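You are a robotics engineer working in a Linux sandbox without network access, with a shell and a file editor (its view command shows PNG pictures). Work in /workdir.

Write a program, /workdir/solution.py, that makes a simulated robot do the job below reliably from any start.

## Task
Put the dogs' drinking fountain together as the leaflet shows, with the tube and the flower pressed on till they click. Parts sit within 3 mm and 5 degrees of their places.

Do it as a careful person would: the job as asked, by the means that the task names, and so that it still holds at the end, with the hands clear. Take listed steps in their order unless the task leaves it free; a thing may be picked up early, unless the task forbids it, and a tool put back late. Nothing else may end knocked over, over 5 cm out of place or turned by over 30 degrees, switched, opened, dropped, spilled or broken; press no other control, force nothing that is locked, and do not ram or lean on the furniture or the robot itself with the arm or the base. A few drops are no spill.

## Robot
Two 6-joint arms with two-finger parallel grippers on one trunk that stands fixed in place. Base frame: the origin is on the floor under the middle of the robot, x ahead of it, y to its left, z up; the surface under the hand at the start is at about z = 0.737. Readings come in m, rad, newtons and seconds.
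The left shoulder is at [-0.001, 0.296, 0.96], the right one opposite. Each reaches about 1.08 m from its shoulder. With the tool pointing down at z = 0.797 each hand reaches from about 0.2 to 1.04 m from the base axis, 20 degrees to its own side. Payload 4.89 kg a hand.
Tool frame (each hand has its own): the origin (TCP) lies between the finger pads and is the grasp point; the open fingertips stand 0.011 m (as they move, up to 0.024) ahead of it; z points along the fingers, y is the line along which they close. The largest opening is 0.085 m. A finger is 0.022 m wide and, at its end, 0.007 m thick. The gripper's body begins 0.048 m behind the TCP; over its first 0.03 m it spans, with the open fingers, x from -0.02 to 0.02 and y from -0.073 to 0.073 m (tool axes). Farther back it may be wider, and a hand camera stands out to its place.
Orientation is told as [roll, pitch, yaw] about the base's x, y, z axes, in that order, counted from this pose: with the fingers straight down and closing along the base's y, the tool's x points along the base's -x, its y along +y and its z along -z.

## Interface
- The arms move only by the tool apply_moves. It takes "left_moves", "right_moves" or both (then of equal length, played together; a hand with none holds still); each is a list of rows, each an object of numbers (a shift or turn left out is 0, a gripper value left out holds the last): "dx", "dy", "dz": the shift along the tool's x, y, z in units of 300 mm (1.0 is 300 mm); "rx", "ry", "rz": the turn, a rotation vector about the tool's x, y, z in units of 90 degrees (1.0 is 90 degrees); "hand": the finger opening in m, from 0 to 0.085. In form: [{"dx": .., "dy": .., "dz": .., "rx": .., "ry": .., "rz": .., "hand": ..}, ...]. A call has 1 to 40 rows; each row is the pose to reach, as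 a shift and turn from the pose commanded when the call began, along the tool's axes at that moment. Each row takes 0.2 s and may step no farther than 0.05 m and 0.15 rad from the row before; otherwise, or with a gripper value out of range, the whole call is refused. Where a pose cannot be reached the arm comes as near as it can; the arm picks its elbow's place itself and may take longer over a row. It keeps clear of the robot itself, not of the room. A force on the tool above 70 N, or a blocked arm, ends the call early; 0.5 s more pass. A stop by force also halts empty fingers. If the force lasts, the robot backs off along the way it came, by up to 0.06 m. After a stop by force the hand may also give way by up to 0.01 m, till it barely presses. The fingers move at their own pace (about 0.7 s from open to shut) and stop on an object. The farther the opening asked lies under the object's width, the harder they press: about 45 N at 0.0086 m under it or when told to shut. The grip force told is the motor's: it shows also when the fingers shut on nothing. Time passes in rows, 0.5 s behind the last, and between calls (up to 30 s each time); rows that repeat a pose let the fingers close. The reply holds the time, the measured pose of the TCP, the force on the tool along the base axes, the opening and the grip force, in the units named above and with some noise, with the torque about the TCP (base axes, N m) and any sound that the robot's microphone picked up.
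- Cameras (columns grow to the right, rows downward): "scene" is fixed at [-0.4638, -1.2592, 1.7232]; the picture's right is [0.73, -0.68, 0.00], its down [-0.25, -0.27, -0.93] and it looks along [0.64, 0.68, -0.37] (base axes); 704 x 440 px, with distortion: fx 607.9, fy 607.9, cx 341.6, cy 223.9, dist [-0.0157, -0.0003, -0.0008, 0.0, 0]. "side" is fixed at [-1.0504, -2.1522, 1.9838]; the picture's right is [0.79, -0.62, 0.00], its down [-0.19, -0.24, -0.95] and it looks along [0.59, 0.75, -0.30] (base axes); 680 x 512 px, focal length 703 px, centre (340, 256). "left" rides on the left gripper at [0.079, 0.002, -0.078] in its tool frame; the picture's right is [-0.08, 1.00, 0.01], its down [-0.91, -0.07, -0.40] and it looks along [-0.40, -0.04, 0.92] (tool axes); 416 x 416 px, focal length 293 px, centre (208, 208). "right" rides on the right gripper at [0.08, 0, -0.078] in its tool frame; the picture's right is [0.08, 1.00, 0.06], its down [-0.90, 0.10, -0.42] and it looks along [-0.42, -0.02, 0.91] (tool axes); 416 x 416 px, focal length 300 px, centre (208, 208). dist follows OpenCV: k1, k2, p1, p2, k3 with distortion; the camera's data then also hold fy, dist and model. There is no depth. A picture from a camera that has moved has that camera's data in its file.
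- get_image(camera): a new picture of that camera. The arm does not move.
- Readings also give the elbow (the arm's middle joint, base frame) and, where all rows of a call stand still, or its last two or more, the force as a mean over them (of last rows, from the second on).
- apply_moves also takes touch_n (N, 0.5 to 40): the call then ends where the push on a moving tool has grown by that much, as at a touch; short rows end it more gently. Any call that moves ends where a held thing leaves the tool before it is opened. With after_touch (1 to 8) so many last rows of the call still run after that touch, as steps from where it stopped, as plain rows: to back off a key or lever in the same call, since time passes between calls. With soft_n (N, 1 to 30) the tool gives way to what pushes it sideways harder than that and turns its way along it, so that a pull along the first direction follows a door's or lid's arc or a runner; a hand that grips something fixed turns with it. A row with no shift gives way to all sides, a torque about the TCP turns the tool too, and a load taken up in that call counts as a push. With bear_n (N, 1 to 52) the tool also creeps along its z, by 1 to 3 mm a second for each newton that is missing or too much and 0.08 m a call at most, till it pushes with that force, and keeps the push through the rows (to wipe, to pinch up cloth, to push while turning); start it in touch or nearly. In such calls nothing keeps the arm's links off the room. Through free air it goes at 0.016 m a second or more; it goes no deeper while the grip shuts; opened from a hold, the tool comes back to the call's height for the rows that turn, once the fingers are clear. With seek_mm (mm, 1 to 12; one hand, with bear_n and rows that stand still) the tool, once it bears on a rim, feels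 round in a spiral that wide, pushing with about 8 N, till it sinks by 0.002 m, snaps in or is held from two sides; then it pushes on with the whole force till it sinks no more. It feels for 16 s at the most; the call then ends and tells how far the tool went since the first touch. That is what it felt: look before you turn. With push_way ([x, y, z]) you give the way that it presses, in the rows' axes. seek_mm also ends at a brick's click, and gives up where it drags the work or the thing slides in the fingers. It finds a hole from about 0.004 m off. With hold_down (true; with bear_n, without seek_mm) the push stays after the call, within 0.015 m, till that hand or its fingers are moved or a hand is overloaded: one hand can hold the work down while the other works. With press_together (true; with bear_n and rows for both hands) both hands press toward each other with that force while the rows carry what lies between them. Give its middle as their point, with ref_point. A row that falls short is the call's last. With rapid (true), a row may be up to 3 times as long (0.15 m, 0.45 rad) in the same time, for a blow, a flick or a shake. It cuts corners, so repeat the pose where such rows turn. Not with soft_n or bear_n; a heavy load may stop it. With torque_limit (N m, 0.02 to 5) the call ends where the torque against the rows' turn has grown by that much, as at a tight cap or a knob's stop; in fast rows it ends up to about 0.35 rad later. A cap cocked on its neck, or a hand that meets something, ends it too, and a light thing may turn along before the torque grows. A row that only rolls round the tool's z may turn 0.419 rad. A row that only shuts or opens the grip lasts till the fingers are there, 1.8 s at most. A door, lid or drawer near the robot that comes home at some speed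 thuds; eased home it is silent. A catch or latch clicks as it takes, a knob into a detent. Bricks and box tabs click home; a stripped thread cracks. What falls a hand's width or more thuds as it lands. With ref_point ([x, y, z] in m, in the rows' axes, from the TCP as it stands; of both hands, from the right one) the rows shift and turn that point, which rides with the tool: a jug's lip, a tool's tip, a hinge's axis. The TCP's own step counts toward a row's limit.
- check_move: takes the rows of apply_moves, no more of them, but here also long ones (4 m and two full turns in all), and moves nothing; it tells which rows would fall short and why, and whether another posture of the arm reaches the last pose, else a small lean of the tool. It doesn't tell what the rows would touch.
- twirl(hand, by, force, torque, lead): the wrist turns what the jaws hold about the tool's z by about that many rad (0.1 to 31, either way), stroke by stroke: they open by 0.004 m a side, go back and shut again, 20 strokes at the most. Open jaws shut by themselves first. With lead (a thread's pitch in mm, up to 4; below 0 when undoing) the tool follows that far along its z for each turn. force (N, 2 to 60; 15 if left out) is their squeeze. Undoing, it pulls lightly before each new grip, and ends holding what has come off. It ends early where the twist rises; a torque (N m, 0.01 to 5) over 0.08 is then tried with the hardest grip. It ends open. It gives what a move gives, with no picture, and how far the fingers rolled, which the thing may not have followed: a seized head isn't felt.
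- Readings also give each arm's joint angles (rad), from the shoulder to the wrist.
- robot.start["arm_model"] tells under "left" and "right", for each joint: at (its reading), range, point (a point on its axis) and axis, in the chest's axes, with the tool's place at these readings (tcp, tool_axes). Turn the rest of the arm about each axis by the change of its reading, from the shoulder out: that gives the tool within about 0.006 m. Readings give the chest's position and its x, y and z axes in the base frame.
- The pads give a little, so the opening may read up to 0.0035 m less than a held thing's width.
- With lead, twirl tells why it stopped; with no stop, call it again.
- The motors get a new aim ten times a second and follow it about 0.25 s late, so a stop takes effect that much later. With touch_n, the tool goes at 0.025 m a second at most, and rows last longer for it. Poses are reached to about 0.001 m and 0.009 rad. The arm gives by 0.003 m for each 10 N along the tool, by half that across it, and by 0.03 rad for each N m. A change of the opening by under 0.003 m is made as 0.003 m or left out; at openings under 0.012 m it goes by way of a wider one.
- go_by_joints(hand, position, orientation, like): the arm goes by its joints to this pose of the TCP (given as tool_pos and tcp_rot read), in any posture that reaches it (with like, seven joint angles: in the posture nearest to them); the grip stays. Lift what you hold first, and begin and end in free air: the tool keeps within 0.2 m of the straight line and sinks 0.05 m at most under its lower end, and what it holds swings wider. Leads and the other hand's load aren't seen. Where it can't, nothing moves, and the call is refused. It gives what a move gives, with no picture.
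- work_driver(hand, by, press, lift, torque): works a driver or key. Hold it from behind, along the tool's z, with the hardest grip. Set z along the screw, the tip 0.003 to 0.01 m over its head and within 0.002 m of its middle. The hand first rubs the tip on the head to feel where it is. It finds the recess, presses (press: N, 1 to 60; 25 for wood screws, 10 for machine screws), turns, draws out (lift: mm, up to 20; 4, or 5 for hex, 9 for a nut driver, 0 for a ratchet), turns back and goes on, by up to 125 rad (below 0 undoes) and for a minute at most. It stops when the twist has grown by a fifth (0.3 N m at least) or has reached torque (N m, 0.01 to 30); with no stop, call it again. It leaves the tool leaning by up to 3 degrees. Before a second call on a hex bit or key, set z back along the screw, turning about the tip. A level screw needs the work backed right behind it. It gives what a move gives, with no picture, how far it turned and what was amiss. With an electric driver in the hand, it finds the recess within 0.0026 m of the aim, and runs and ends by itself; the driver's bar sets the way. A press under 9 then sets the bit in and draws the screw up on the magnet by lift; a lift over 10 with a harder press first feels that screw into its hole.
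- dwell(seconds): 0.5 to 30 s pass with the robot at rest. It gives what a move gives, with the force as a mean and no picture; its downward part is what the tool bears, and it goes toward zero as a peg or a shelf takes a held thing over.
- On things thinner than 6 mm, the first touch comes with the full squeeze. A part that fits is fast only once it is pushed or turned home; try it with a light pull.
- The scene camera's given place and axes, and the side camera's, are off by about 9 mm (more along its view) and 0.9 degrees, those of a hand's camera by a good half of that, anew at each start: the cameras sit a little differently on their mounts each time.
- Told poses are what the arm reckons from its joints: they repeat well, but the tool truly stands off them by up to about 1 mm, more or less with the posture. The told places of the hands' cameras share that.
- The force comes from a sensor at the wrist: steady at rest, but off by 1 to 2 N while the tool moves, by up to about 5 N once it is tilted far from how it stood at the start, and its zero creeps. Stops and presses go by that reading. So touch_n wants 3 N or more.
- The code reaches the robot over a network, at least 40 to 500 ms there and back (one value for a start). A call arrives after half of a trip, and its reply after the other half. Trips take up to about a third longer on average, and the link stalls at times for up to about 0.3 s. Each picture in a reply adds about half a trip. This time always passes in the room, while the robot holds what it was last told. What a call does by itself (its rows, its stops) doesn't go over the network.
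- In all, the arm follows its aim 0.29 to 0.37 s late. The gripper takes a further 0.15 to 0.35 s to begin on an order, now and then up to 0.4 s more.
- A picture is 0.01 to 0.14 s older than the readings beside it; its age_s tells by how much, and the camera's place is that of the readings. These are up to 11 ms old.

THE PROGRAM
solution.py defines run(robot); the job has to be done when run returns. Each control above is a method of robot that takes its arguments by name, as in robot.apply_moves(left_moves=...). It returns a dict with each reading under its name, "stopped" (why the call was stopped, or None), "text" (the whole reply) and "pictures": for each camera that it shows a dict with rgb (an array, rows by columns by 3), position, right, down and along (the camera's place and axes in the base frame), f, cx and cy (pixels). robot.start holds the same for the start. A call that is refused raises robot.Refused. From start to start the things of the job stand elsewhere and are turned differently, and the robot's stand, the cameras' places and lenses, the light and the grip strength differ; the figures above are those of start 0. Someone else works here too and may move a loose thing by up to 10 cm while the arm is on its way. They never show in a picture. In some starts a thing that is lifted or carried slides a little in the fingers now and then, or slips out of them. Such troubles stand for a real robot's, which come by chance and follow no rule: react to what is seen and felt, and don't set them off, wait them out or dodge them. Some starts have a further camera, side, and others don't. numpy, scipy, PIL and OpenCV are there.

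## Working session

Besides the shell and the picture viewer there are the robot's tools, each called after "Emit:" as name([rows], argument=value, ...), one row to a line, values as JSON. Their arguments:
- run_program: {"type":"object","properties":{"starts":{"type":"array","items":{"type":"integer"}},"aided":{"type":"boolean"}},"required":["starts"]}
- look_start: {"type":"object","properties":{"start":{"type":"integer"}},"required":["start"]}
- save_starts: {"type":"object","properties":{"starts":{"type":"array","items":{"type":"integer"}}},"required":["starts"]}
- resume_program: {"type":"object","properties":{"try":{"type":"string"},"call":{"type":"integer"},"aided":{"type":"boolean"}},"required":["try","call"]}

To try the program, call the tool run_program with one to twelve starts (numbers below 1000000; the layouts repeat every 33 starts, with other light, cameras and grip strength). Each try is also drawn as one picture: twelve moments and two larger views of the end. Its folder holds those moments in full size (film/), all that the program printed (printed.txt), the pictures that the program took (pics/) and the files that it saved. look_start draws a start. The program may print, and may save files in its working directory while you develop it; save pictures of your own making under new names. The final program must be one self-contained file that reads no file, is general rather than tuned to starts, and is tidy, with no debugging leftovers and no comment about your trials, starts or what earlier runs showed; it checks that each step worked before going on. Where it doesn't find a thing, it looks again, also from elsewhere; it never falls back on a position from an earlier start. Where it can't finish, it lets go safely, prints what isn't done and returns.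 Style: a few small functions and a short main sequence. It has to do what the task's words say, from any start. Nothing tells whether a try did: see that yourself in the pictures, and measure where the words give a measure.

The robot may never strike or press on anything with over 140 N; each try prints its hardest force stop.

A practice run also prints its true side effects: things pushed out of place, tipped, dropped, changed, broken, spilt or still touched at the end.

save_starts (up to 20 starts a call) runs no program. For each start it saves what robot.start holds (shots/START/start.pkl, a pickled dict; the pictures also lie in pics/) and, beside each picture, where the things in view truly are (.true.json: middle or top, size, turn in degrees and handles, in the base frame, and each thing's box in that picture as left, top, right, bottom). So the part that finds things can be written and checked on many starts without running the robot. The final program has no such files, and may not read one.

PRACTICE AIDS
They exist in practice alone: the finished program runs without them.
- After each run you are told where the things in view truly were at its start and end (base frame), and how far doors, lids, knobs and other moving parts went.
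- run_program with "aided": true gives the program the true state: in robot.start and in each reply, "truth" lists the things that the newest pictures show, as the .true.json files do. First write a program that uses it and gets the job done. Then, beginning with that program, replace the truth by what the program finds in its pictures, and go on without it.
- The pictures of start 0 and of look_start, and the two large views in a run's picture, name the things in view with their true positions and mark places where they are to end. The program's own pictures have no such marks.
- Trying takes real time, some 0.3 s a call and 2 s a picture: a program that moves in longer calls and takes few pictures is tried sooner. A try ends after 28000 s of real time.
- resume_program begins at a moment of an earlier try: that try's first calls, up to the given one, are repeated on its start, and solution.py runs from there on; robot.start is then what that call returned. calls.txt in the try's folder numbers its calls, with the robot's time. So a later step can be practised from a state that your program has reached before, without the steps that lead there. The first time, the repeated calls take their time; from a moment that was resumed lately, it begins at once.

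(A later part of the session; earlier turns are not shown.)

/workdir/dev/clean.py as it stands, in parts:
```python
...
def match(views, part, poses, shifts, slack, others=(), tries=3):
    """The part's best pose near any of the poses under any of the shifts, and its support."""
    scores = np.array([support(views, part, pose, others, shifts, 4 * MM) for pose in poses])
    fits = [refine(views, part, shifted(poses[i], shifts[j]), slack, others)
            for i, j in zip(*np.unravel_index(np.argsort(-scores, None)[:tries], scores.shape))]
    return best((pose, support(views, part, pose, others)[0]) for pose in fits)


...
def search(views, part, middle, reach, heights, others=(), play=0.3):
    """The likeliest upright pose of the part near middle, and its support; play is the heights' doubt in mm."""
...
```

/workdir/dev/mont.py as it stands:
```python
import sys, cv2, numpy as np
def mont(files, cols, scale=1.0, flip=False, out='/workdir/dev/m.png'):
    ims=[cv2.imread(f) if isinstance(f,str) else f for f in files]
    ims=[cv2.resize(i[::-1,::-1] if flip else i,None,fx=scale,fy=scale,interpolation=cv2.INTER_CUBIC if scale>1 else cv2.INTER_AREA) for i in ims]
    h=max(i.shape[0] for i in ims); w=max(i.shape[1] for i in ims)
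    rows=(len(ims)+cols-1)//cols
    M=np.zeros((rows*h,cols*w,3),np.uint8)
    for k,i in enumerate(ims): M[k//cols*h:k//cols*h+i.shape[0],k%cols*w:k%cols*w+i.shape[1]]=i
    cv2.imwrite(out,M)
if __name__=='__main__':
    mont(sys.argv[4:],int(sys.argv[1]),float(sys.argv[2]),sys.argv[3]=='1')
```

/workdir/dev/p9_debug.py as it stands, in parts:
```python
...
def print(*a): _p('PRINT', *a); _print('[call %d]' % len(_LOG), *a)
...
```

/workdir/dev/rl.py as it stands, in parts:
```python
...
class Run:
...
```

```bash
cd /workdir; grep -n "" runs/030_start159/log.txt | sed -n '/#222 /,/#256 /p' | cut -c1-300
```

```text
328:#222 529s l move<let_go [ 707.9 -212.2  937.5] [  0.4  -9.6 -29.6] F [-0.3 -0.7 -0.8] gap 40.1 0N  
329:   @222 choose_route bring drinking dish direct cost 22 right lean 0 gap 48 goal tilt 0
330:#223 536s l move<cross [ 331.4  215.3 1039.4] [  0.    0.1 -14. ] F [ 0.1 -1.3  0.5] gap 85.2 0N  
331:#224 541s r move<cross [ 893.5 -212.6  923.4] [0. 0. 0.] F [-0.6 -0.3  0.8] gap 85.2 0N  
332:   @225 match sight_fountain fountain 0.68 [ 893.5 -213.   747.4] tilt 0.0 err [ 1.5 -0.  -0.6] ttilt 0
333:   @225 refine sight_seat riser tube [ 893.2 -213.   785.4] tilt 0.0 err [ 0.2 -1.  -0.6] ttilt 0
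334:#226 544s r move<cross [ 707.3 -213.   876.5] [-0.1  0.   0. ] F [-1.5 -0.9  0.3] gap 48.5 0N  
335:   @227 match sight drinking dish 0.62 [ 709.6 -213.6  741. ] tilt 0.1 err [ 2.6 -0.6 -7. ] ttilt 0
336:   @227 match sight drinking dish 0.62 [ 709.6 -213.6  741. ] tilt 0.2 err [ 2.6 -0.5 -7. ] ttilt 0
337:#228 549s r feel<close_in<pick [ 709.7 -213.9  818.9] [-0.1  0.   0. ] F [-0.7 -0.5  0.2] gap 48.5 0N {'touch_n': 5} 
338:   @229 match sight drinking dish 0.49 [ 706.6 -213.5  741. ] tilt 0.2 err [-0.4 -0.4 -7. ] ttilt 0
339:   @229 match sight drinking dish 0.57 [ 709.6 -213.3  741. ] tilt 0.3 err [ 2.5 -0.2 -7. ] ttilt 0
340:#230 553s r feel<close_in<pick [ 709.3 -213.6  788.8] [-0.1  0.   0. ] F [-1.2 -0.7  0.6] gap 48.5 0N {'touch_n': 5} 
341:   @231 match sight drinking dish 0.45 [ 706.6 -213.3  741. ] tilt 0.3 err [-0.4 -0.2 -7. ] ttilt 0
342:   @231 match sight drinking dish 0.53 [ 707.3 -213.2  741. ] tilt 0.3 err [ 0.3 -0.1 -7. ] ttilt 0
343:#232 556s r feel<close_in<pick [ 707.5 -213.   778.6] [ 0.  -0.1  0. ] F [-0.3 -0.4  2.1] gap 48.5 1N {'touch_n': 5} 
344:#233 558s r set_gap<pick<bring [ 707.6 -213.6  780.9] [ 0.  -0.2 -0.1] F [-0.2 -1.8  8.5] gap 29.5 48N  
345:   @234 match pick drinking dish 0.42 [ 707.5 -213.2  741. ] tilt 0.3 err [ 0.5 -0.1 -7. ] ttilt 0
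346:#235 562s r move<carry [ 707.4 -213.2  922.8] [-0.2 -0.1  0. ] F [-0.6 -0.2 -2. ] gap 29.5 47N  
347:#236 564s r move<carry [ 923.5 -213.2  923.1] [ 0.2 -0.1  0. ] F [-1.5 -0.5 -1.5] gap 29.5 47N  
348:   @237 match check_grip drinking dish 0.55 [ 923.2 -213.8  887.8] tilt 0.5 err [ 0.1 -0.7 -1.2] ttilt 0
349:   @237 match check_grip drinking dish 0.38 [ 923.1 -213.2  882.2] tilt 0.1 err [ 0.1 -0.2 -6.8] ttilt 0
350:   @237 check_grip line_up SLID col 0.90 [ 923.2 -213.8  887.8] tilt 0.5 err [ 0.1 -0.7 -1.2] ttilt 0
351:   @237 match sight_fountain fountain 0.55 [ 893.8 -212.9  747.4] tilt 0.0 err [ 1.8  0.1 -0.6] ttilt 0
352:#238 567s r move<line_up [ 894.4 -213.2  908.8] [0.4 0.3 0. ] F [-1.2 -0.7 -0.6] gap 29.5 48N  
353:#239 571s r feel<lower<lower [ 894.2 -213.   881.3] [0.4 0.4 0. ] F [-1.9 -0.7  0.9] gap 29.5 46N {'touch_n': 4} TOUCH
354:#240 573s r feel<lower<lower [ 894.2 -213.1  881.3] [0.4 0.4 0. ] F [-1.7 -0.6  0.5] gap 29.5 48N {'touch_n': 6} TOUCH
355:   @241 match check_grip drinking dish 0.58 [ 893.7 -213.2  846.6] tilt 0.1 err [-0.3 -0.2 -1.4] ttilt 1
356:   @241 match check_grip drinking dish 0.58 [ 893.7 -213.1  846.6] tilt 0.1 err [-0.3 -0.1 -1.4] ttilt 1
357:   @241 check_grip lower SAME col 0.90 [ 893.7 -213.1  846.6] tilt 0.1 err [-0.3 -0.1 -1.4] ttilt 1
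358:#242 576s r move<lower [ 894.6 -212.1  882.5] [0.4 0.4 0. ] F [-1.6 -0.4 -1.6] gap 29.5 47N  
359:#243 577s r feel<lower<lower [ 894.3 -212.2  881.2] [0.4 0.4 0. ] F [-2.  -1.1 -0.1] gap 29.5 47N {'touch_n': 6} TOUCH
360:#244 579s r move<lower [ 893.  -212.7  882.6] [0.4 0.3 0. ] F [-0.8 -0.4 -2.3] gap 29.5 47N  
361:#245 583s r feel<lower<lower [ 892.9 -211.9  854. ] [0.1 0.2 0. ] F [-0.9 -0.9  0.8] gap 29.5 47N {'touch_n': 6} TOUCH
362:#246 585s r move<insert [ 928.3 -211.2 1031.4] [  1.5 -13.7  -0.2] F [-1.4 -1.2 -2. ] gap 27.6 48N   heard: crash, thud, thud, thud, thud
363:PRINT Trouble: the right arm fell short; putting the drinking dish back
364:#247 586s r move<carry [ 928.3 -211.2 1031.4] [  1.5 -13.7  -0.2] F [-1.3 -1.2 -1.8] gap 27.6 48N  
365:#248 590s r move<carry [ 706.8 -213.5  922.9] [ 0.1 -0.1 -0.1] F [-0.7  0.2 -2.1] gap 27.6 49N  
366:   @249 match check_grip drinking dish 0.59 [ 701.9 -213.7  878.7] tilt 2.3 err [ 0.5 -0.7 -0.4] ttilt 2
367:   @249 match check_grip drinking dish 0.18 [ 706.5 -213.1  882.4] tilt 0.0 err [ 4.5 -0.1  3.4] ttilt 2
368:   @249 check_grip set_down SLID col 0.91 [ 701.9 -213.7  878.7] tilt 2.3 err [ 0.5 -0.7 -0.4] ttilt 2
369:#250 593s r move<set_down [ 710.  -212.9  824.8] [ 0.4 -2.4 -0.1] F [-1.1 -0.1 -2. ] gap 27.6 48N  
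370:#251 595s r feel<set_down<bring [ 710. -213.  821.] [ 0.3 -2.3 -0.1] F [-1.  -0.6 -1.1] gap 27.6 48N {'touch_n': 4} TOUCH
371:#252 597s r set_gap<let_go<set_down [ 710.1 -213.   821.1] [ 0.4 -2.4 -0.1] F [-0.9 -0.6 -0.3] gap 40.3 0N  
372:#253 599s r move<let_go [ 709.9 -213.1  937.6] [ 0.4 -2.4 -0.1] F [-0.9 -1.  -0.8] gap 40.3 0N  
373:PRINT Trouble: the drinking dish has to be taken anew
374:#254 602s r move<cross [ 816.4 -204.6 1048.6] [0.2 9.9 5.2] F [-1.9 -0.2 -0.6] gap 85.2 0N  
375:   @255 match sight_fountain fountain 0.01 [ 890.7 -204.1  747.4] tilt 0.0 err [ 7285.7 -1269.1 60739.4] ttilt 0
376:   @255 match sight_fountain fountain 0.39 [ 969.6 -208.1  747.4] tilt 0.0 err [ 7364.6 -1273.1 60739.4] ttilt 0
377:PRINT Trouble: the basin is not where it was
378:#256 605s r move<cross [ 816.4 -204.7 1048.8] [0.2 9.9 5.2] F [-2.1 -0.4 -0.5] gap 85.2 0N  
```

View /workdir/runs/030_start159/film.png

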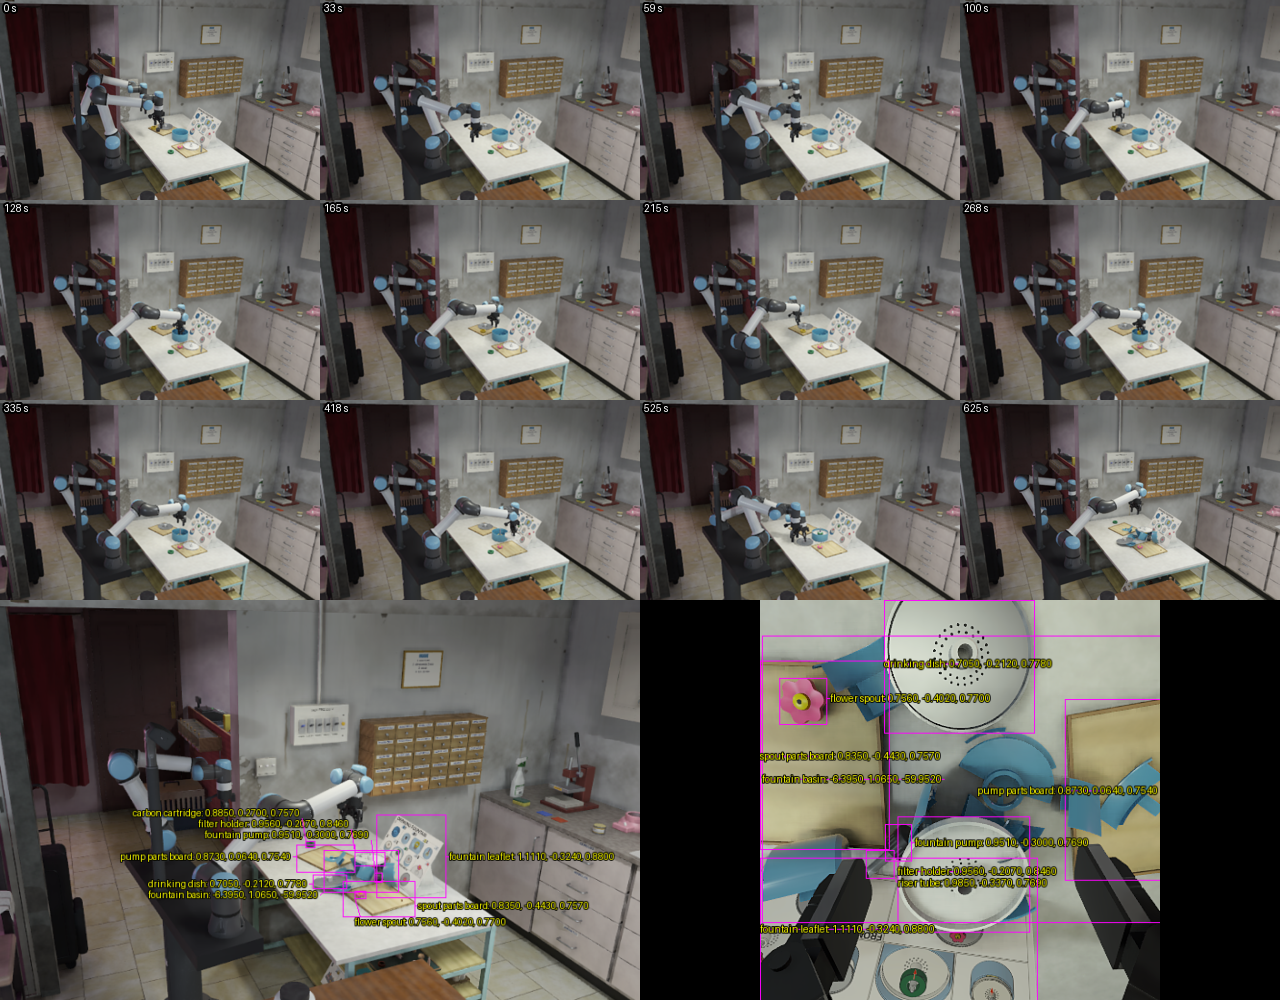

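```bash
cd /workdir/dev; cat > q3.py <<'E'
from rl import *
r=Run('030_start159')
for n in (238,239,243,244,245,246,247):
    name,k,rep=r.log[n-1]
    print('-----',n,name,{a:(b if 'moves' not in a else (len(b),{x:round(y*(300 if x[0]=='d' else 90),2) for x,y in b[-1].items()})) for a,b in k.items()})
    print('\n'.join(l for l in rep['text'].split('\n') if not l.startswith(('left','chest'))))
E
python q3.py
```

```text
----- 238 apply_moves {'right_moves': (1, {'dx': 29.93, 'dy': 0.36, 'dz': 12.76, 'rx': -0.19, 'ry': 0.37, 'rz': 0.03})}
t: 567.3
right_tool_pos: [0.8944, -0.2132, 0.9088]
right_tcp_rot: [0.007, 0.005, 0.0]
right_force: [-1.2, -0.7, -0.6]
right_wrist_torque: [0.07, -0.15, 0.02]
right_finger_gap: 0.0295
right_grasp_force: 47.6
right_joint angles: [0.084, 1.009, 0.0, 0.653, 1.655, 1.564, 0.086]
right_elbow: [0.4179, -0.3831, 1.187]
right joints allow a turn about the tool's z of: [2.967, -3.142]
----- 239 apply_moves {'right_moves': (23, {'dx': -0.13, 'dy': -0.31, 'dz': 57.46, 'rx': 0.01, 'ry': 0.01, 'rz': 0.03}), 'touch_n': 4}
t: 571.1
right_tool_pos: [0.8942, -0.213, 0.8813]
right_tcp_rot: [0.007, 0.007, 0.0]
right_force: [-1.9, -0.7, 0.9]
right_wrist_torque: [0.09, -0.22, 0.02]
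right_finger_gap: 0.0295
right_grasp_force: 46.5
right_joint angles: [0.084, 1.021, 0.0, 0.7, 1.716, 1.564, 0.086]
right_elbow: [0.42, -0.3818, 1.1818]
right joints allow a turn about the tool's z of: [2.967, -3.142]
stopped in row 14 (right hand): the force on the tool changed by as much as was asked; the commanded pose now lies on the row's line, as far along as the tool got
----- 243 apply_moves {'right_moves': (13, {'dx': -0.25, 'dy': -0.41, 'dz': 30.68, 'rx': 0.01, 'ry': -0.02, 'rz': 0.03}), 'touch_n': 6}
t: 577.3
right_tool_pos: [0.8943, -0.2122, 0.8812]
right_tcp_rot: [0.007, 0.007, 0.0]
right_force: [-2.0, -1.1, -0.1]
right_wrist_torque: [0.09, -0.18, 0.02]
right_finger_gap: 0.0295
right_grasp_force: 47.4
right_joint angles: [0.086, 1.023, 0.0, 0.695, 1.712, 1.564, 0.086]
right_elbow: [0.4211, -0.3819, 1.1812]
right joints allow a turn about the tool's z of: [2.967, -3.142]
stopped in row 4 (right hand): the force on the tool changed by as much as was asked; the commanded pose now lies on the row's line, as far along as the tool got
----- 244 apply_moves {'right_moves': (1, {'dx': 2.03, 'dy': 0.62, 'dz': -1.48, 'rx': -0.0, 'ry': -0.0, 'rz': 0.0})}
t: 578.6
right_tool_pos: [0.893, -0.2127, 0.8826]
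right_tcp_rot: [0.007, 0.006, 0.0]
right_force: [-0.8, -0.4, -2.3]
right_wrist_torque: [0.02, -0.1, 0.0]
right_finger_gap: 0.0295
right_grasp_force: 47.1
right_joint angles: [0.086, 1.016, 0.0, 0.705, 1.716, 1.562, 0.086]
right_elbow: [0.419, -0.3821, 1.1841]
right joints allow a turn about the tool's z of: [2.967, -3.142]
----- 245 apply_moves {'right_moves': (13, {'dx': -0.12, 'dy': -0.06, 'dz': 30.63, 'rx': 0.01, 'ry': -0.01, 'rz': 0.03}), 'touch_n': 6}
t: 582.6
right_tool_pos: [0.8929, -0.2119, 0.854]
right_tcp_rot: [0.002, 0.004, 0.0]
right_force: [-0.9, -0.9, 0.8]
right_wrist_torque: [0.03, -0.09, -0.01]
right_finger_gap: 0.0295
right_grasp_force: 47.2
right_joint angles: [0.087, 1.033, 0.0, 0.745, 1.775, 1.569, 0.087]
right_elbow: [0.4229, -0.3809, 1.177]
right joints allow a turn about the tool's z of: [2.967, -3.142]
stopped in row 13 (right hand): the force on the tool changed by as much as was asked; the commanded pose now lies on the row's line, as far along as the tool got
----- 246 apply_moves {'right_moves': (1, {'dx': -1.0, 'dy': -0.9, 'dz': -0.01, 'rx': -0.0, 'ry': -0.0, 'rz': 0.0})}
t: 585.1
right_tool_pos: [0.9283, -0.2112, 1.0314]
right_tcp_rot: [0.026, -0.239, -0.003]
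right_force: [-1.4, -1.2, -2.0]
right_wrist_torque: [0.13, -0.22, 0.08]
right_finger_gap: 0.0276
right_grasp_force: 48.5
right_joint angles: [0.084, 0.915, 0.0, 0.597, 1.751, 1.566, 0.086]
right_elbow: [0.395, -0.3852, 1.219]
right joints allow a turn about the tool's z of: [2.967, -3.142]
heard: crash, thud, thud, thud, thud
----- 247 apply_moves {'right_moves': (1, {'dx': 0.0, 'dy': -0.0, 'dz': 0.0, 'rx': 0.0, 'ry': 0.0, 'rz': 0.0})}
t: 586.5
right_tool_pos: [0.9283, -0.2112, 1.0314]
right_tcp_rot: [0.026, -0.239, -0.003]
right_force: [-1.3, -1.2, -1.8]
right_mean force: [-1.13, -1.31, -2.01]
right_wrist_torque: [0.12, -0.19, 0.09]
right_finger_gap: 0.0276
right_grasp_force: 48.4
right_joint angles: [0.084, 0.915, 0.0, 0.597, 1.751, 1.566, 0.086]
right_elbow: [0.395, -0.3852, 1.219]
right joints allow a turn about the tool's z of: [2.967, -3.142]
```

```bash
cd /workdir; cat > solution.py <<'E'
def show(tag, r):
    print(tag, r['t'], r['right_tool_pos'], r['right_force'], r['right_wrist_torque'], r['right_finger_gap'], r.get('heard'), r['stopped'])
def run(robot):
    show('start', robot.start)
    show('shift', robot.apply_moves(right_moves=[dict(dx=-1.0/300, dy=-0.9/300)]))
    show('dwell', robot.dwell(seconds=1))
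E
```

```text
(no output)
```

Emit:
resume_program(try="030_start159", call=245, aided=true)

```text
start 159: the program ran to its end; ended at 587 s after 2 calls; force stops 0; side effects: fountain basin broken; fountain dish is still touched; picture: runs/031_start159/film.png
truly, at the start (base frame, m): fountain basin middle [0.892, -0.213, 0.788], turned -104.0 degrees; fountain pump middle [0.783, 0.041, 0.778], turned -32.0 degrees; foam sleeve middle [0.774, 0.116, 0.768], turned 96.0 degrees; filter holder middle [0.874, -0.423, 0.77], turned 82.0 degrees; carbon cartridge middle [0.641, -0.413, 0.757], turned 91.0 degrees; drinking dish middle [0.91, 0.087, 0.772], turned 41.0 degrees; riser tube middle [0.894, -0.55, 0.797], turned -124.0 degrees; flower spout middle [0.756, -0.402, 0.77], turned 10.0 degrees; pump parts board middle [0.873, 0.064, 0.754], turned -80.0 degrees
truly, at the end (base frame, m): fountain basin middle [-6.395, 1.065, -59.952], turned -104.0 degrees; fountain pump middle [0.951, -0.3, 0.769], turned -137.0 degrees; foam sleeve middle [0.982, -0.183, 0.777], turned 80.0 degrees; filter holder middle [0.956, -0.207, 0.846], turned -170.0 degrees; carbon cartridge middle [0.885, 0.27, 0.757], turned 92.0 degrees; drinking dish middle [0.93, -0.21, 1.004], turned 68.0 degrees; riser tube middle [0.985, -0.337, 0.769], turned -137.0 degrees; flower spout middle [0.756, -0.402, 0.77], turned 10.0 degrees; fountain leaflet middle [1.111, -0.324, 0.88], turned -99.0 degrees; spout parts board middle [0.835, -0.443, 0.757], turned -91.0 degrees; pump parts board middle [0.873, 0.064, 0.754], turned -80.0 degrees
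start 582.6 [0.8931, -0.2121, 0.8541] [-0.9, -0.9, 0.8] [0.03, -0.09, -0.01] 0.0295 None stopped in row 13 (right hand): the force on the tool changed by as much as was asked; the commanded pose now lies on the row's line, as far along as the tool got
shift 585.1 [0.9282, -0.2111, 1.0314] [-1.2, -1.5, -1.9] [0.17, -0.19, 0.1] 0.0276 crash, thud, thud, thud, thud None
dwell 587.1 [0.9282, -0.2111, 1.0314] [-1.2, -1.5, -1.9] [0.17, -0.18, 0.11] 0.0276 None None
```

```bash
cd /workdir; cat > solution.py <<'E'
def show(tag, r):
    print(tag, r['t'], r['right_tool_pos'], r['right_force'], r['right_wrist_torque'], r['right_finger_gap'], r.get('heard'), r['stopped'])
    for t in r.get('truth') or []:
        if 'dish' in t['name'] or 'basin' in t['name']: print('   ', t['name'], t['centre'], t.get('tilt'))
def run(robot):
    show('start', robot.start)
    for i in range(6):
        show('img', robot.get_image(camera='right'))
    show('dwell', robot.dwell(seconds=5))
E
```

```text
(no output)
```

Emit:
resume_program(try="030_start159", call=245, aided=true)

```text
start 159: the program crashed; ended at 584 s after 1 calls; force stops 0; side effects: fountain basin broken; fountain dish is still touched; picture: runs/032_start159/film.png
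truly, at the start (base frame, m): fountain basin middle [0.892, -0.213, 0.788], turned -104.0 degrees; fountain pump middle [0.783, 0.041, 0.778], turned -32.0 degrees; foam sleeve middle [0.774, 0.116, 0.768], turned 96.0 degrees; filter holder middle [0.874, -0.423, 0.77], turned 82.0 degrees; carbon cartridge middle [0.641, -0.413, 0.757], turned 91.0 degrees; drinking dish middle [0.91, 0.087, 0.772], turned 41.0 degrees; riser tube middle [0.894, -0.55, 0.797], turned -124.0 degrees; flower spout middle [0.756, -0.402, 0.77], turned 10.0 degrees; pump parts board middle [0.873, 0.064, 0.754], turned -80.0 degrees
truly, at the end (base frame, m): fountain basin middle [-6.395, 1.065, -59.952], turned -104.0 degrees; fountain pump middle [0.951, -0.3, 0.769], turned -137.0 degrees; filter holder middle [0.946, -0.219, 0.836], turned -168.0 degrees; carbon cartridge middle [0.885, 0.27, 0.757], turned 92.0 degrees; drinking dish middle [0.929, -0.209, 1.002], turned 68.0 degrees; flower spout middle [0.756, -0.402, 0.77], turned 10.0 degrees; fountain leaflet middle [1.111, -0.324, 0.88], turned -99.0 degrees; spout parts board middle [0.835, -0.443, 0.757], turned -91.0 degrees; pump parts board middle [0.873, 0.064, 0.754], turned -80.0 degrees
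start 582.6 [0.8931, -0.2121, 0.8541] [-0.9, -0.9, 0.8] [0.03, -0.09, -0.01] 0.0295 None stopped in row 13 (right hand): the force on the tool changed by as much as was asked; the commanded pose now lies on the row's line, as far along as the tool got
    fountain basin [0.892, -0.213, 0.788] 0
    drinking dish [0.892, -0.212, 0.837] 0
Traceback (most recent call last):
  File "solution.py", line 8, in run
    show('img', robot.get_image(camera='right'))
    ~~~~^^^^^^^^^^^^^^^^^^^^^^^^^^^^^^^^^^^^^^^^
  File "solution.py", line 2, in show
    print(tag, r['t'], r['right_tool_pos'], r['right_force'], r['right_wrist_torque'], r['right_finger_gap'], r.get('heard'), r['stopped'])
               ~^^^^^
KeyError: 't'
```

```bash
cd /workdir; cat > solution.py <<'E'
import numpy as np
def show(tag, r):
    print(tag, r['t'], r['right_tool_pos'], r['right_force'], r['right_finger_gap'], r.get('heard'), (r['stopped'] or '')[:17])
    return 'crash' in str(r.get('heard'))
def run(robot):
    show('start', robot.start)
    r = robot.apply_moves(right_moves=[dict(dx=-.12*i/13/300, dy=-.06*i/13/300, dz=30.63*i/13/300) for i in range(1,14)], touch_n=6)
    if show('down', r) or show('dwell', robot.dwell(seconds=3)): return
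    g=np.random.default_rng(0)
    for k in range(40):
        p=np.array(r['right_tool_pos']); want=np.array([.8930,-.2120])+g.normal(0,.0004,2); d=want-p[:2]
        robot.apply_moves(right_moves=[dict(dx=-d[0]/.3*.5,dy=d[1]/.3*.5,dz=-8/300)])
        r=robot.apply_moves(right_moves=[dict(dz=2.4*i/300) for i in range(1,6)], touch_n=6)
        w=robot.dwell(seconds=2)
        if k%8==0 or r.get('heard') or w.get('heard'):
            if show('down%d'%k, r) | show('dwell', w): return
E
```

```text
(no output)
```

Emit:
resume_program(try="030_start159", call=244, aided=true)

```text
start 159: the program ran to its end; ended at 852 s after 122 calls; force stops 0; side effects: fountain dish is still touched; picture: runs/033_start159/film.png
truly, at the start (base frame, m): fountain basin middle [0.892, -0.213, 0.788], turned -104.0 degrees; fountain pump middle [0.783, 0.041, 0.778], turned -32.0 degrees; foam sleeve middle [0.774, 0.116, 0.768], turned 96.0 degrees; filter holder middle [0.874, -0.423, 0.77], turned 82.0 degrees; carbon cartridge middle [0.641, -0.413, 0.757], turned 91.0 degrees; drinking dish middle [0.91, 0.087, 0.772], turned 41.0 degrees; riser tube middle [0.894, -0.55, 0.797], turned -124.0 degrees; flower spout middle [0.756, -0.402, 0.77], turned 10.0 degrees; pump parts board middle [0.873, 0.064, 0.754], turned -80.0 degrees
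truly, at the end (base frame, m): fountain basin middle [0.892, -0.209, 0.788], turned -107.0 degrees; fountain pump middle [0.891, -0.21, 0.776], turned -101.0 degrees; foam sleeve middle [0.892, -0.21, 0.775], turned 79.0 degrees; filter holder middle [0.891, -0.211, 0.809], turned 100.0 degrees; carbon cartridge middle [0.891, -0.21, 0.808], turned -174.0 degrees; drinking dish middle [0.889, -0.212, 0.841], turned 23.0 degrees; riser tube middle [0.89, -0.211, 0.827], turned -132.0 degrees; flower spout middle [0.756, -0.402, 0.77], turned 10.0 degrees; fountain leaflet middle [1.109, -0.323, 0.88], turned -98.0 degrees; spout parts board middle [0.835, -0.443, 0.757], turned -91.0 degrees; pump parts board middle [0.873, 0.064, 0.754], turned -80.0 degrees
start 578.6 [0.8933, -0.2127, 0.8828] [-0.8, -0.4, -2.3] 0.0295 None 
down 582.3 [0.8925, -0.2123, 0.854] [-1.3, -1.4, 3.5] 0.0295 None 
dwell 586.3 [0.8924, -0.2123, 0.854] [-1.2, -1.0, 4.1] 0.0295 None 
down0 589.6 [0.8933, -0.2127, 0.8554] [-0.9, -0.2, -1.8] 0.0295 None stopped in row 5 
dwell 592.7 [0.8933, -0.2126, 0.8559] [-1.0, -0.6, -1.9] 0.0295 None 
down8 642.6 [0.8927, -0.2118, 0.8542] [-0.8, 0.1, -0.5] 0.0295 None stopped in row 5 
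dwell 645.6 [0.8926, -0.2117, 0.8542] [-1.2, 0.1, -0.5] 0.0295 None 
down16 695.5 [0.8928, -0.2121, 0.8543] [-1.1, -0.6, 0.0] 0.0295 None stopped in row 5 
dwell 698.6 [0.8928, -0.2121, 0.8543] [-1.4, -1.5, 0.9] 0.0295 None 
down24 748.8 [0.8933, -0.2119, 0.8539] [-1.0, -0.5, 0.6] 0.0295 None stopped in row 5 
dwell 751.8 [0.8933, -0.2119, 0.8539] [-0.5, -0.6, -0.2] 0.0295 None 
down32 802.0 [0.8929, -0.212, 0.8591] [-0.8, -0.1, 0.6] 0.0276 None stopped in row 5 
dwell 805.1 [0.8925, -0.2122, 0.8597] [-0.3, 1.8, 0.5] 0.0276 None
```

```bash
cd /workdir/dev; cat > q4.py <<'E'
import pickle,glob,re,sys,os,collections,numpy as np
N={'pump':'fountain pump','foam sleeve':'foam sleeve','riser tube':'riser tube','filter holder':'filter holder','cartridge':'carbon cartridge','drinking dish':'drinking dish','flower':'flower spout'}
order=list(N); cnt=collections.Counter(); runs=0
for d in sorted(glob.glob('/workdir/runs/0[23]*')):
    if not os.path.exists(d+'/log.pkl'): continue
    st,log=pickle.load(open(d+'/log.pkl','rb'))
    if not st.get('truth'): continue
    runs+=1
    if runs==1: print(st['truth'][0])
    what={};cur=None
    for l in open(d+'/log.txt'):
        m=re.search(r'choose_route bring (.*) (direct|relay)',l)
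        if m: cur=m.group(1)
        m=re.match(r'#(\d+) \S+ . (\S+)',l)
        if m: what[int(m.group(1))]=(cur,m.group(2))
    last={}
    for i,(n,k,r) in enumerate(log,1):
        if not r.get('pictures'): continue
        cur=([what[j][0] for j in what if j<=i] or [None])[-1]
        if not cur: continue
        fitted=['fountain basin']+[N[x] for x in order[:order.index(cur)]]
        for t in r.get('truth') or []:
            if t['name'] in fitted:
                if t['name'] in last:
                    j,o=last[t['name']]; key=[x for x in t if 'turn' in x or 'yaw' in x][0]
                    da=abs((t[key]-o[key]+180)%360-180); dp=np.abs(np.subtract(t['centre'],o['centre'])).max()*1000
                    if da>2.5 or dp>1.5:
                        print(os.path.basename(d),j,i,cur,'|',t['name'],da,round(dp),sorted({what[x][1].split('<')[1] for x in range(j,i) if x in what}))
                last[t['name']]=(i,t)
print(runs)
E
python q4.py | cut -c1-200
```

```text
{'name': 'fountain basin', 'centre': [0.762, -0.154, 0.781], 'size': [0.171, 0.171, 0.08], 'yaw': -90.0, 'tilt': 0, 'foot_top_z': [0.741, 0.821]}
020_start30 222 229 flower | carbon cartridge 6.0 2 ['insert', 'let_go', 'lower', 'travel']
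021_start21 262 269 flower | filter holder 0.0 2 ['cross', 'insert', 'let_go', 'lower']
021_start21 262 269 flower | carbon cartridge 3.0 1 ['cross', 'insert', 'let_go', 'lower']
021_start38 411 418 drinking dish | carbon cartridge 8.0 1 ['cross', 'insert', 'let_go', 'lower']
023_start60 286 295 drinking dish | carbon cartridge 3.0 1 ['cross', 'insert', 'let_go', 'lower']
023_start61 236 244 flower | carbon cartridge 3.0 1 ['cross', 'insert', 'let_go', 'line_up', 'lower']
023_start65 218 225 drinking dish | foam sleeve 2.0 2 ['cross', 'insert', 'let_go', 'line_up', 'lower']
023_start65 218 225 drinking dish | carbon cartridge 2.0 2 ['cross', 'insert', 'let_go', 'line_up', 'lower']
025_start114 192 196 drinking dish | carbon cartridge 0.0 2 ['line_up', 'lower']
025_start115 314 323 drinking dish | carbon cartridge 3.0 2 ['cross', 'insert', 'let_go', 'lower']
025_start120 110 113 pump | fountain basin 0.0 2 ['carry']
025_start124 93 106 pump | fountain basin 0.0 2 ['cross', 'insert', 'let_go', 'lower']
027_start140 133 140 foam sleeve | fountain pump 1.0 2 ['cross', 'let_go', 'line_up', 'lower']
027_start142 75 82 foam sleeve | fountain pump 0.0 2 ['cross', 'let_go', 'line_up', 'lower']
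027_start143 137 144 filter holder | fountain basin 0.0 2 ['cross', 'insert', 'let_go', 'line_up', 'lower']
027_start143 137 144 filter holder | fountain pump 12.0 1 ['cross', 'insert', 'let_go', 'line_up', 'lower']
027_start143 137 144 filter holder | foam sleeve 3.0 2 ['cross', 'insert', 'let_go', 'line_up', 'lower']
027_start143 137 144 filter holder | riser tube 12.0 1 ['cross', 'insert', 'let_go', 'line_up', 'lower']
027_start143 205 211 flower | drinking dish 0.0 2 ['cross', 'push_home']
027_start144 136 143 cartridge | foam sleeve 2.0 2 ['cross', 'insert', 'let_go', 'line_up', 'lower']
027_start144 136 143 cartridge | filter holder 3.0 1 ['cross', 'insert', 'let_go', 'line_up', 'lower']
028_start153 157 164 drinking dish | foam sleeve 1.0 2 ['cross', 'insert', 'let_go', 'line_up', 'lower']
028_start153 176 183 flower | carbon cartridge 53.0 1 ['cross', 'insert', 'let_go', 'line_up', 'lower']
028_start155 162 169 cartridge | filter holder 0.0 2 ['cross', 'insert', 'let_go', 'line_up', 'lower']
030_start159 241 249 drinking dish | fountain basin 0.0 60740 ['carry', 'insert', 'lower']
030_start159 241 249 drinking dish | fountain pump 59.0 88 ['carry', 'insert', 'lower']
030_start159 241 249 drinking dish | foam sleeve 0.0 90 ['carry', 'insert', 'lower']
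030_start159 241 249 drinking dish | filter holder 91.0 63 ['carry', 'insert', 'lower']
030_start159 241 249 drinking dish | carbon cartridge 20.0 483 ['carry', 'insert', 'lower']
030_start159 241 249 drinking dish | riser tube 28.0 125 ['carry', 'insert', 'lower']
84
```

```bash
cd /workdir; for s in 156 158 161 164 165; do sed -n '/drinking dish direct/,/flower direct/p' runs/030_start$s/log.txt | grep -E "line_up \[|lower|move<insert" | cut -c1-170 | sed "s/^/$s /"; done
cat > dev/cyc.py <<'E'
import numpy as np
from scipy.spatial.transform import Rotation
H='right'; MODE='touch'; N=100
def pose(r): return np.array(r[H+'_tool_pos']), Rotation.from_euler('xyz', r[H+'_tcp_rot']).as_matrix() @ np.diag([-1.,1,-1])
def run(robot):
    p0,R=pose(robot.start); aim=p0.copy(); g=np.random.default_rng(1); last={}; jolts=0
    def go(p,n=1,**k):
        nonlocal aim
        r=robot.apply_moves(**{H+'_moves':[dict(zip(('dx','dy','dz'),((p-aim)@R*i/n/.3).tolist())) for i in range(1,n+1)]},**k)
        if r['stopped']:
            q=pose(r)[0]; aim=np.r_[aim[:2],q[2]] if 'asked' in r['stopped'] else q
        else: aim=p
        return r
    for k in range(N):
        c=p0+np.r_[g.normal(0,.0003,2),0]
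        rs=[go(c+(0,0,.008))]
        rs.append(go(c-(0,0,.003 if MODE=='touch' else -.0012),5,touch_n=5))
        rs.append(robot.dwell(seconds=2))
        out=[]
        for t in robot.get_image(camera=H).get('truth') or []:
            if t['name'] in last:
                o=last[t['name']]; da=abs((t['yaw']-o['yaw']+180)%360-180); dp=np.abs(np.subtract(t['centre'],o['centre'])).max()*1000
                if da>2.5 or dp>1.5: out.append('%s %d %d'%(t['name'][-6:],da,round(dp)))
            last[t['name']]=t
        heard=[r.get('heard') for r in rs if r.get('heard')]
        if out or heard or k==0:
            jolts+=bool(out); print(k,out,heard,((pose(rs[2])[0]-p0)*1000).round(1),rs[2][H+'_force'],rs[2][H+'_finger_gap'], list(last) if k==0 else '')
        if 'crash' in str(heard) or jolts>15: break
    print('cycles',k+1,'jolts',jolts)
E
cp dev/cyc.py solution.py
```

```text
156 #157 310s r move<line_up [ 757.5 -157.7  908.5] [ 0.2 -0.3 14.5] F [-0.1  0.6 -2. ] gap 28.2 34N  
156 #158 316s r feel<lower<lower [ 758.2 -157.4  853.6] [ 0.  -0.3 15. ] F [-1.  -0.1 -0.3] gap 28.2 33N {'touch_n': 4} TOUCH
156 #159 317s r move<insert [ 758.1 -157.4  853.6] [ 0.  -0.3 15. ] F [-1.   0.3 -0.1] gap 28.2 34N  
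156    @163 choose_route bring flower direct cost 21 right lean 0 gap 71 goal tilt 0
158 #167 352s r move<line_up [802.9  76.7 901.1] [-0.2 -9.5 30. ] F [ 0.2 -0.1 -0.6] gap 27.7 39N  
158 #168 358s r feel<lower<lower [803.   77.  846.6] [-0.3 -9.6 30.1] F [-0.5 -0.9  1.3] gap 27.7 39N {'touch_n': 4} TOUCH
158 #169 359s r move<insert [803.   77.  846.6] [-0.3 -9.6 30. ] F [-0.1 -0.5  0.7] gap 27.7 39N  
158    @173 choose_route bring flower direct cost 21 right lean 5 gap 71 goal tilt 0
161 #235 448s r move<line_up [ 873.  -277.5  908.4] [-0.1  0.2  0.1] F [ 1.8  0.2 -2. ] gap 27.6 33N  
161 #236 453s r feel<lower<lower [ 873.5 -277.4  853.4] [-0.1  0.2  0.1] F [ 0.5  0.2 -2.3] gap 27.6 32N {'touch_n': 4} TOUCH
161 #237 454s r move<insert [ 873.6 -277.4  853.7] [-0.1  0.2  0.1] F [ 0.7  0.  -2.3] gap 27.6 33N  
161    @241 choose_route bring flower direct cost 18 right lean 0 gap 71 goal tilt 0
164 #159 288s r move<line_up [ 877.1 -297.   899.6] [0. 0. 0.] F [-0.2  0.  -1.3] gap 29.5 45N  
164 #160 294s r feel<lower<lower [ 877.8 -296.2  844.9] [0. 0. 0.] F [-0.3  0.8 -0.1] gap 29.5 45N {'touch_n': 4} TOUCH
164 #161 295s r move<insert [ 876.1 -297.4  844.8] [-0.1  0.   0. ] F [ 0.9  1.7 -0.5] gap 29.5 45N  
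164    @165 choose_route bring flower direct cost 21 right lean 0 gap 71 goal tilt 0
165 #177 332s r move<line_up [ 839.7 -240.3  908.1] [0.1 0.1 0.2] F [ 0.   0.1 -2.1] gap 30.0 40N  
165 #178 337s r feel<lower<lower [ 840.5 -240.2  853.4] [0.1 0.1 0.2] F [-0.9  0.4 -1.6] gap 30.0 41N {'touch_n': 4} TOUCH
165 #179 338s r move<insert [ 839.7 -240.6  853.1] [0.1 0.1 0.2] F [-0.5 -0.1 -1.3] gap 30.0 41N  
165    @183 choose_route bring flower direct cost 15 right lean 0 gap 71 goal tilt 0
```

Emit:
resume_program(try="033_start159", call=246, aided=true)

```text
start 159: the program ran to its end; ended at 1197 s after 340 calls; force stops 0; side effects: fountain dish is still touched; picture: runs/034_start159/film.png
truly, at the start (base frame, m): fountain basin middle [0.892, -0.213, 0.788], turned -104.0 degrees; fountain pump middle [0.783, 0.041, 0.778], turned -32.0 degrees; foam sleeve middle [0.774, 0.116, 0.768], turned 96.0 degrees; filter holder middle [0.874, -0.423, 0.77], turned 82.0 degrees; carbon cartridge middle [0.641, -0.413, 0.757], turned 91.0 degrees; drinking dish middle [0.91, 0.087, 0.772], turned 41.0 degrees; riser tube middle [0.894, -0.55, 0.797], turned -124.0 degrees; flower spout middle [0.756, -0.402, 0.77], turned 10.0 degrees; pump parts board middle [0.873, 0.064, 0.754], turned -80.0 degrees
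truly, at the end (base frame, m): fountain basin middle [0.885, -0.211, 0.788], turned -103.0 degrees; filter holder middle [0.884, -0.211, 0.809], turned 99.0 degrees; carbon cartridge middle [0.885, -0.211, 0.808], turned 126.0 degrees; drinking dish middle [0.884, -0.211, 0.84], turned 22.0 degrees; riser tube middle [0.884, -0.211, 0.827], turned -107.0 degrees; flower spout middle [0.756, -0.402, 0.77], turned 10.0 degrees; fountain leaflet middle [1.109, -0.323, 0.88], turned -98.0 degrees; spout parts board middle [0.835, -0.443, 0.757], turned -91.0 degrees; pump parts board middle [0.873, 0.064, 0.754], turned -80.0 degrees
0 [] [] [0.3 0.1 0.2] [-0.7, -0.4, -1.3] 0.0295 ['fountain basin', 'filter holder', 'carbon cartridge', 'drinking dish', 'riser tube', 'flower spout', 'fountain leaflet', 'spout parts board', 'pump parts board']
2 ['tridge 15 1'] [] [-0.3  0.   0.3] [-1.0, -1.1, -0.2] 0.0295 
10 ['tridge 2 2', 'g dish 12 1'] [] [-1.  -0.2  1.4] [-1.2, -0.1, -0.6] 0.0276 
12 ['holder 3 1', 'tridge 3 2', 'r tube 6 1'] [] [-1.6 -0.2  0.8] [-1.0, -0.4, -1.2] 0.0276 
61 ['g dish 0 3'] [] [-5.6  0.8  6. ] [-0.6, -0.8, -0.9] 0.0276 
62 ['g dish 0 3'] [] [-4.3  0.4  2.9] [-1.8, -0.7, 1.7] 0.0276 
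67 [' basin 1 2', 'holder 2 2', 'tridge 3 2', 'g dish 0 2'] [] [-6.6  0.9  2.5] [-0.9, -0.9, -1.3] 0.0281 
68 ['g dish 0 2'] [] [-6.3  0.7  0.2] [-1.8, -0.2, 0.3] 0.0281 
70 ['g dish 0 2'] [] [-6.7  0.8  2.9] [-0.6, -0.7, -1.6] 0.0276 
71 ['g dish 0 2'] [] [-6.7  1.2  0.6] [-1.4, -0.3, -0.2] 0.0276 
76 ['g dish 0 2'] [] [-7.   0.8  2.9] [1.4, -0.9, -1.6] 0.0276 
77 ['g dish 0 2'] [] [-7.3  0.9  0.3] [0.7, -0.5, -0.2] 0.0276 
78 ['g dish 0 2'] [] [-7.5  1.4  2.6] [-0.4, -0.6, -1.5] 0.0276 
80 ['g dish 0 3'] [] [-7.7  1.1  0.8] [-1.2, -0.4, -1.7] 0.0276 
81 ['g dish 0 2'] [] [-7.8  1.   2.9] [0.8, -1.2, -1.5] 0.0276 
82 ['g dish 0 2'] [] [-7.6  1.1  0.4] [0.0, -0.3, 0.5] 0.0276 
84 ['g dish 0 3'] [] [-8.5  1.3  3.8] [1.2, -1.0, -0.6] 0.0276 
cycles 85 jolts 16
```

```bash
cd /workdir; cat > dev/cyc.py <<'E'
import numpy as np, collections
from scipy.spatial.transform import Rotation
H='right'; N=360; MODES=['hover','touch','back']
def pose(r): return np.array(r[H+'_tool_pos']), Rotation.from_euler('xyz', r[H+'_tcp_rot']).as_matrix() @ np.diag([-1.,1,-1])
def run(robot):
    p0,R=pose(robot.start); aim=p0.copy(); g=np.random.default_rng(1); last={}; jolts=collections.Counter()
    def go(p,n=1,back=0,**k):
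        nonlocal aim
        rows=[dict(zip(('dx','dy','dz'),((p-aim)@R*i/n/.3).tolist())) for i in range(1,n+1)]
        if back: rows.append(dict(rows[-1],dz=rows[-1]['dz']-back/.3)); k['after_touch']=1
        r=robot.apply_moves(**{H+'_moves':rows},**k)
        q=pose(r)[0]
        aim=np.r_[aim[:2],q[2]] if r['stopped'] else p+(0,0,back)
        return r
    for k in range(N):
        mode=MODES[k%3]
        c=p0+np.r_[g.normal(0,.0003,2),0]
        rs=[go(c+(0,0,.008))]; aim=aim+.5*(pose(rs[0])[0]-aim)
        rs.append(go(c-(0,0,.003 if mode!='hover' else -.0015),5,back=.002*(mode=='back'),touch_n=5))
        rs.append(robot.dwell(seconds=2))
        out=[]
        for t in robot.get_image(camera=H).get('truth') or []:
            if t['name'] in last and 'dish' not in t['name']:
                o=last[t['name']]; da=abs((t['yaw']-o['yaw']+180)%360-180); dp=np.abs(np.subtract(t['centre'],o['centre'])).max()*1000
                if da>3.5 or dp>2.5: out.append('%s %d %d'%(t['name'][-6:],da,round(dp)))
            last[t['name']]=t
        heard=[r.get('heard') for r in rs if r.get('heard')]
        if out or heard or k<3:
            jolts[mode]+=bool(out); print(k,mode,out,heard,((pose(rs[2])[0]-p0)*1000).round(1),rs[2][H+'_force'][2],rs[2][H+'_finger_gap'])
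        if 'crash' in str(heard) or sum(jolts.values())>30: break
    print('cycles',k+1,'jolts',jolts)
E
cp dev/cyc.py solution.py
```

```text
(no output)
```

Emit:
resume_program(try="033_start159", call=246, aided=true)

```text
start 159: the program ran to its end; ended at 3240 s after 1440 calls; force stops 1, the hardest at 118 N; side effects: fountain dish is still touched; picture: runs/035_start159/film.png
truly, at the start (base frame, m): fountain basin middle [0.892, -0.213, 0.788], turned -104.0 degrees; fountain pump middle [0.783, 0.041, 0.778], turned -32.0 degrees; foam sleeve middle [0.774, 0.116, 0.768], turned 96.0 degrees; filter holder middle [0.874, -0.423, 0.77], turned 82.0 degrees; carbon cartridge middle [0.641, -0.413, 0.757], turned 91.0 degrees; drinking dish middle [0.91, 0.087, 0.772], turned 41.0 degrees; riser tube middle [0.894, -0.55, 0.797], turned -124.0 degrees; flower spout middle [0.756, -0.402, 0.77], turned 10.0 degrees; pump parts board middle [0.873, 0.064, 0.754], turned -80.0 degrees
truly, at the end (base frame, m): fountain basin middle [0.882, -0.212, 0.788], turned -103.0 degrees; filter holder middle [0.882, -0.212, 0.809], turned 105.0 degrees; carbon cartridge middle [0.883, -0.211, 0.808], turned 68.0 degrees; drinking dish middle [0.881, -0.212, 0.837], turned 22.0 degrees; riser tube middle [0.882, -0.212, 0.827], turned -115.0 degrees; flower spout middle [0.756, -0.402, 0.77], turned 10.0 degrees; fountain leaflet middle [1.109, -0.323, 0.88], turned -98.0 degrees; spout parts board middle [0.835, -0.443, 0.757], turned -91.0 degrees; pump parts board middle [0.873, 0.064, 0.754], turned -80.0 degrees
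0 hover [] [] [ 0.3 -0.1  0.9] -1.9 0.0295
1 touch [] [] [ 0.6 -0.2  0.1] -0.1 0.0295
2 back ['holder 0 3', 'tridge 3 3', 'r tube 6 2'] [] [ 0.5 -0.3  0.2] -0.8 0.03
17 back ['tridge 4 1', 'r tube 5 2'] [] [ 0.7 -0.2  3.7] 7.5 0.0295
19 touch ['tridge 66 1'] [] [0.6 0.  4.1] -0.1 0.0295
142 touch ['tridge 5 3'] [] [1.6 2.  2.9] 2.6 0.0276
310 touch ['tridge 16 2'] [] [0.8 0.2 0.2] 0.0 0.0276
338 back [' basin 1 3', 'holder 0 3', 'tridge 2 4'] [] [-0.1  0.9  3.9] -0.4 0.0276
cycles 360 jolts Counter({'touch': 3, 'back': 3, 'hover': 0})
```

```bash
cd /workdir; cat > dev/cyc2.py <<'E'
import numpy as np, collections
from scipy.spatial.transform import Rotation
H='right'; N=200
def pose(r): return np.array(r[H+'_tool_pos']), Rotation.from_euler('xyz', r[H+'_tcp_rot']).as_matrix() @ np.diag([-1.,1,-1])
def run(robot):
    p0,R=pose(robot.start); aim=p0.copy(); g=np.random.default_rng(1); last={}; jolts=collections.Counter(); heard=[]
    def go(p,n=1,hand=None,**k):
        nonlocal aim
        rows=[dict(zip(('dx','dy','dz'),((p-aim)@R*i/n/.3).tolist())) for i in range(1,n+1)]
        if hand: rows=[dict(hand=hand)]
        r=robot.apply_moves(**{H+'_moves':rows},**k)
        aim=np.r_[aim[:2],pose(r)[0][2]] if r['stopped'] else p
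        if r.get('heard'): heard.append(r['heard'])
        return r
    def look(k,mode,r):
        out=[]
        for t in robot.get_image(camera=H).get('truth') or []:
            if t['name'] in last and 'dish' not in t['name']:
                o=last[t['name']]; da=abs((t['yaw']-o['yaw']+180)%360-180); dp=np.abs(np.subtract(t['centre'],o['centre'])).max()*1000
                if da>3.5 or dp>2.5: out.append('%s %d %d'%(t['name'][-6:],da,round(dp)))
            last[t['name']]=t
        z=last['drinking dish']['centre'][2]
        if out or heard or k<1 or mode=='release' and z!=.837:
            jolts[mode]+=1; print(k,mode,out,heard,((pose(r)[0]-p0)*1000).round(1),r[H+'_force'][2],r[H+'_finger_gap'],z)
    for k in range(N):
        c=p0+np.r_[g.normal(0,.0003,2),0]
        r=go(c+(0,0,.008)); aim=aim+.5*(pose(r)[0]-aim); look(k,'regrip',r)
        go(c+(0,0,.0012),3,touch_n=5)
        r=go(aim,hand=.04); look(k,'release',r)
        go(c); go(aim,hand=.019)
        if 'crash' in str(heard) or sum(jolts.values())>30: break
        heard.clear()
    print('cycles',k+1,'jolts (+1 each)',jolts)
E
cp dev/cyc2.py solution.py
python - <<'E'
import glob,re,collections,numpy as np
D=collections.defaultdict(list)
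for f in sorted(glob.glob('/workdir/runs/0[23]*/log.txt')):
    if f.split('/')[3]<'022': continue
    cur=None;h=None
    for l in open(f):
        m=re.search(r'choose_route bring (.*) (direct|relay)',l)
        if m: cur=m.group(1)
        m=re.match(r'#\d+ \S+ . (\S+) \[([^\]]*)\]',l)
        if m:
            z=float(m.group(2).split()[2])
            if m.group(1)=='move<line_up': h=z
            if m.group(1)=='move<insert': D[cur].append(h-z)
for k,v in D.items(): print(k,len(v),np.percentile(v,[0,5,25,50,75,95,100]).round(1))
E
```

```text
Traceback (most recent call last):
  File "<stdin>", line 13, in <module>
TypeError: unsupported operand type(s) for -: 'NoneType' and 'float'
```

Emit:
resume_program(try="033_start159", call=246, aided=true)

```text
start 159: the program ran to its end; ended at 2503 s after 1400 calls; force stops 0; side effects: fountain dish is still touched; picture: runs/036_start159/film.png
truly, at the start (base frame, m): fountain basin middle [0.892, -0.213, 0.788], turned -104.0 degrees; fountain pump middle [0.783, 0.041, 0.778], turned -32.0 degrees; foam sleeve middle [0.774, 0.116, 0.768], turned 96.0 degrees; filter holder middle [0.874, -0.423, 0.77], turned 82.0 degrees; carbon cartridge middle [0.641, -0.413, 0.757], turned 91.0 degrees; drinking dish middle [0.91, 0.087, 0.772], turned 41.0 degrees; riser tube middle [0.894, -0.55, 0.797], turned -124.0 degrees; flower spout middle [0.756, -0.402, 0.77], turned 10.0 degrees; pump parts board middle [0.873, 0.064, 0.754], turned -80.0 degrees
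truly, at the end (base frame, m): fountain basin middle [0.892, -0.212, 0.788], turned -104.0 degrees; filter holder middle [0.893, -0.211, 0.809], turned 100.0 degrees; carbon cartridge middle [0.893, -0.21, 0.808], turned 58.0 degrees; drinking dish middle [0.893, -0.211, 0.837], turned 22.0 degrees; riser tube middle [0.893, -0.212, 0.827], turned -108.0 degrees; flower spout middle [0.756, -0.402, 0.77], turned 10.0 degrees; fountain leaflet middle [1.109, -0.323, 0.88], turned -98.0 degrees; spout parts board middle [0.835, -0.443, 0.757], turned -91.0 degrees; pump parts board middle [0.873, 0.064, 0.754], turned -80.0 degrees
0 regrip [] [] [0.2 0.7 5.3] -2.7 0.0295 0.842
0 release [] [] [ 0.4 -0.1  0.8] -0.2 0.0401 0.837
1 regrip ['tridge 52 2'] [] [ 0.7 -0.3  7.3] -1.5 0.0295 0.844
35 regrip ['tridge 1 3'] [] [0.2 0.  8.7] -1.7 0.0276 0.844
cycles 200 jolts (+1 each) Counter({'regrip': 3, 'release': 1})
```

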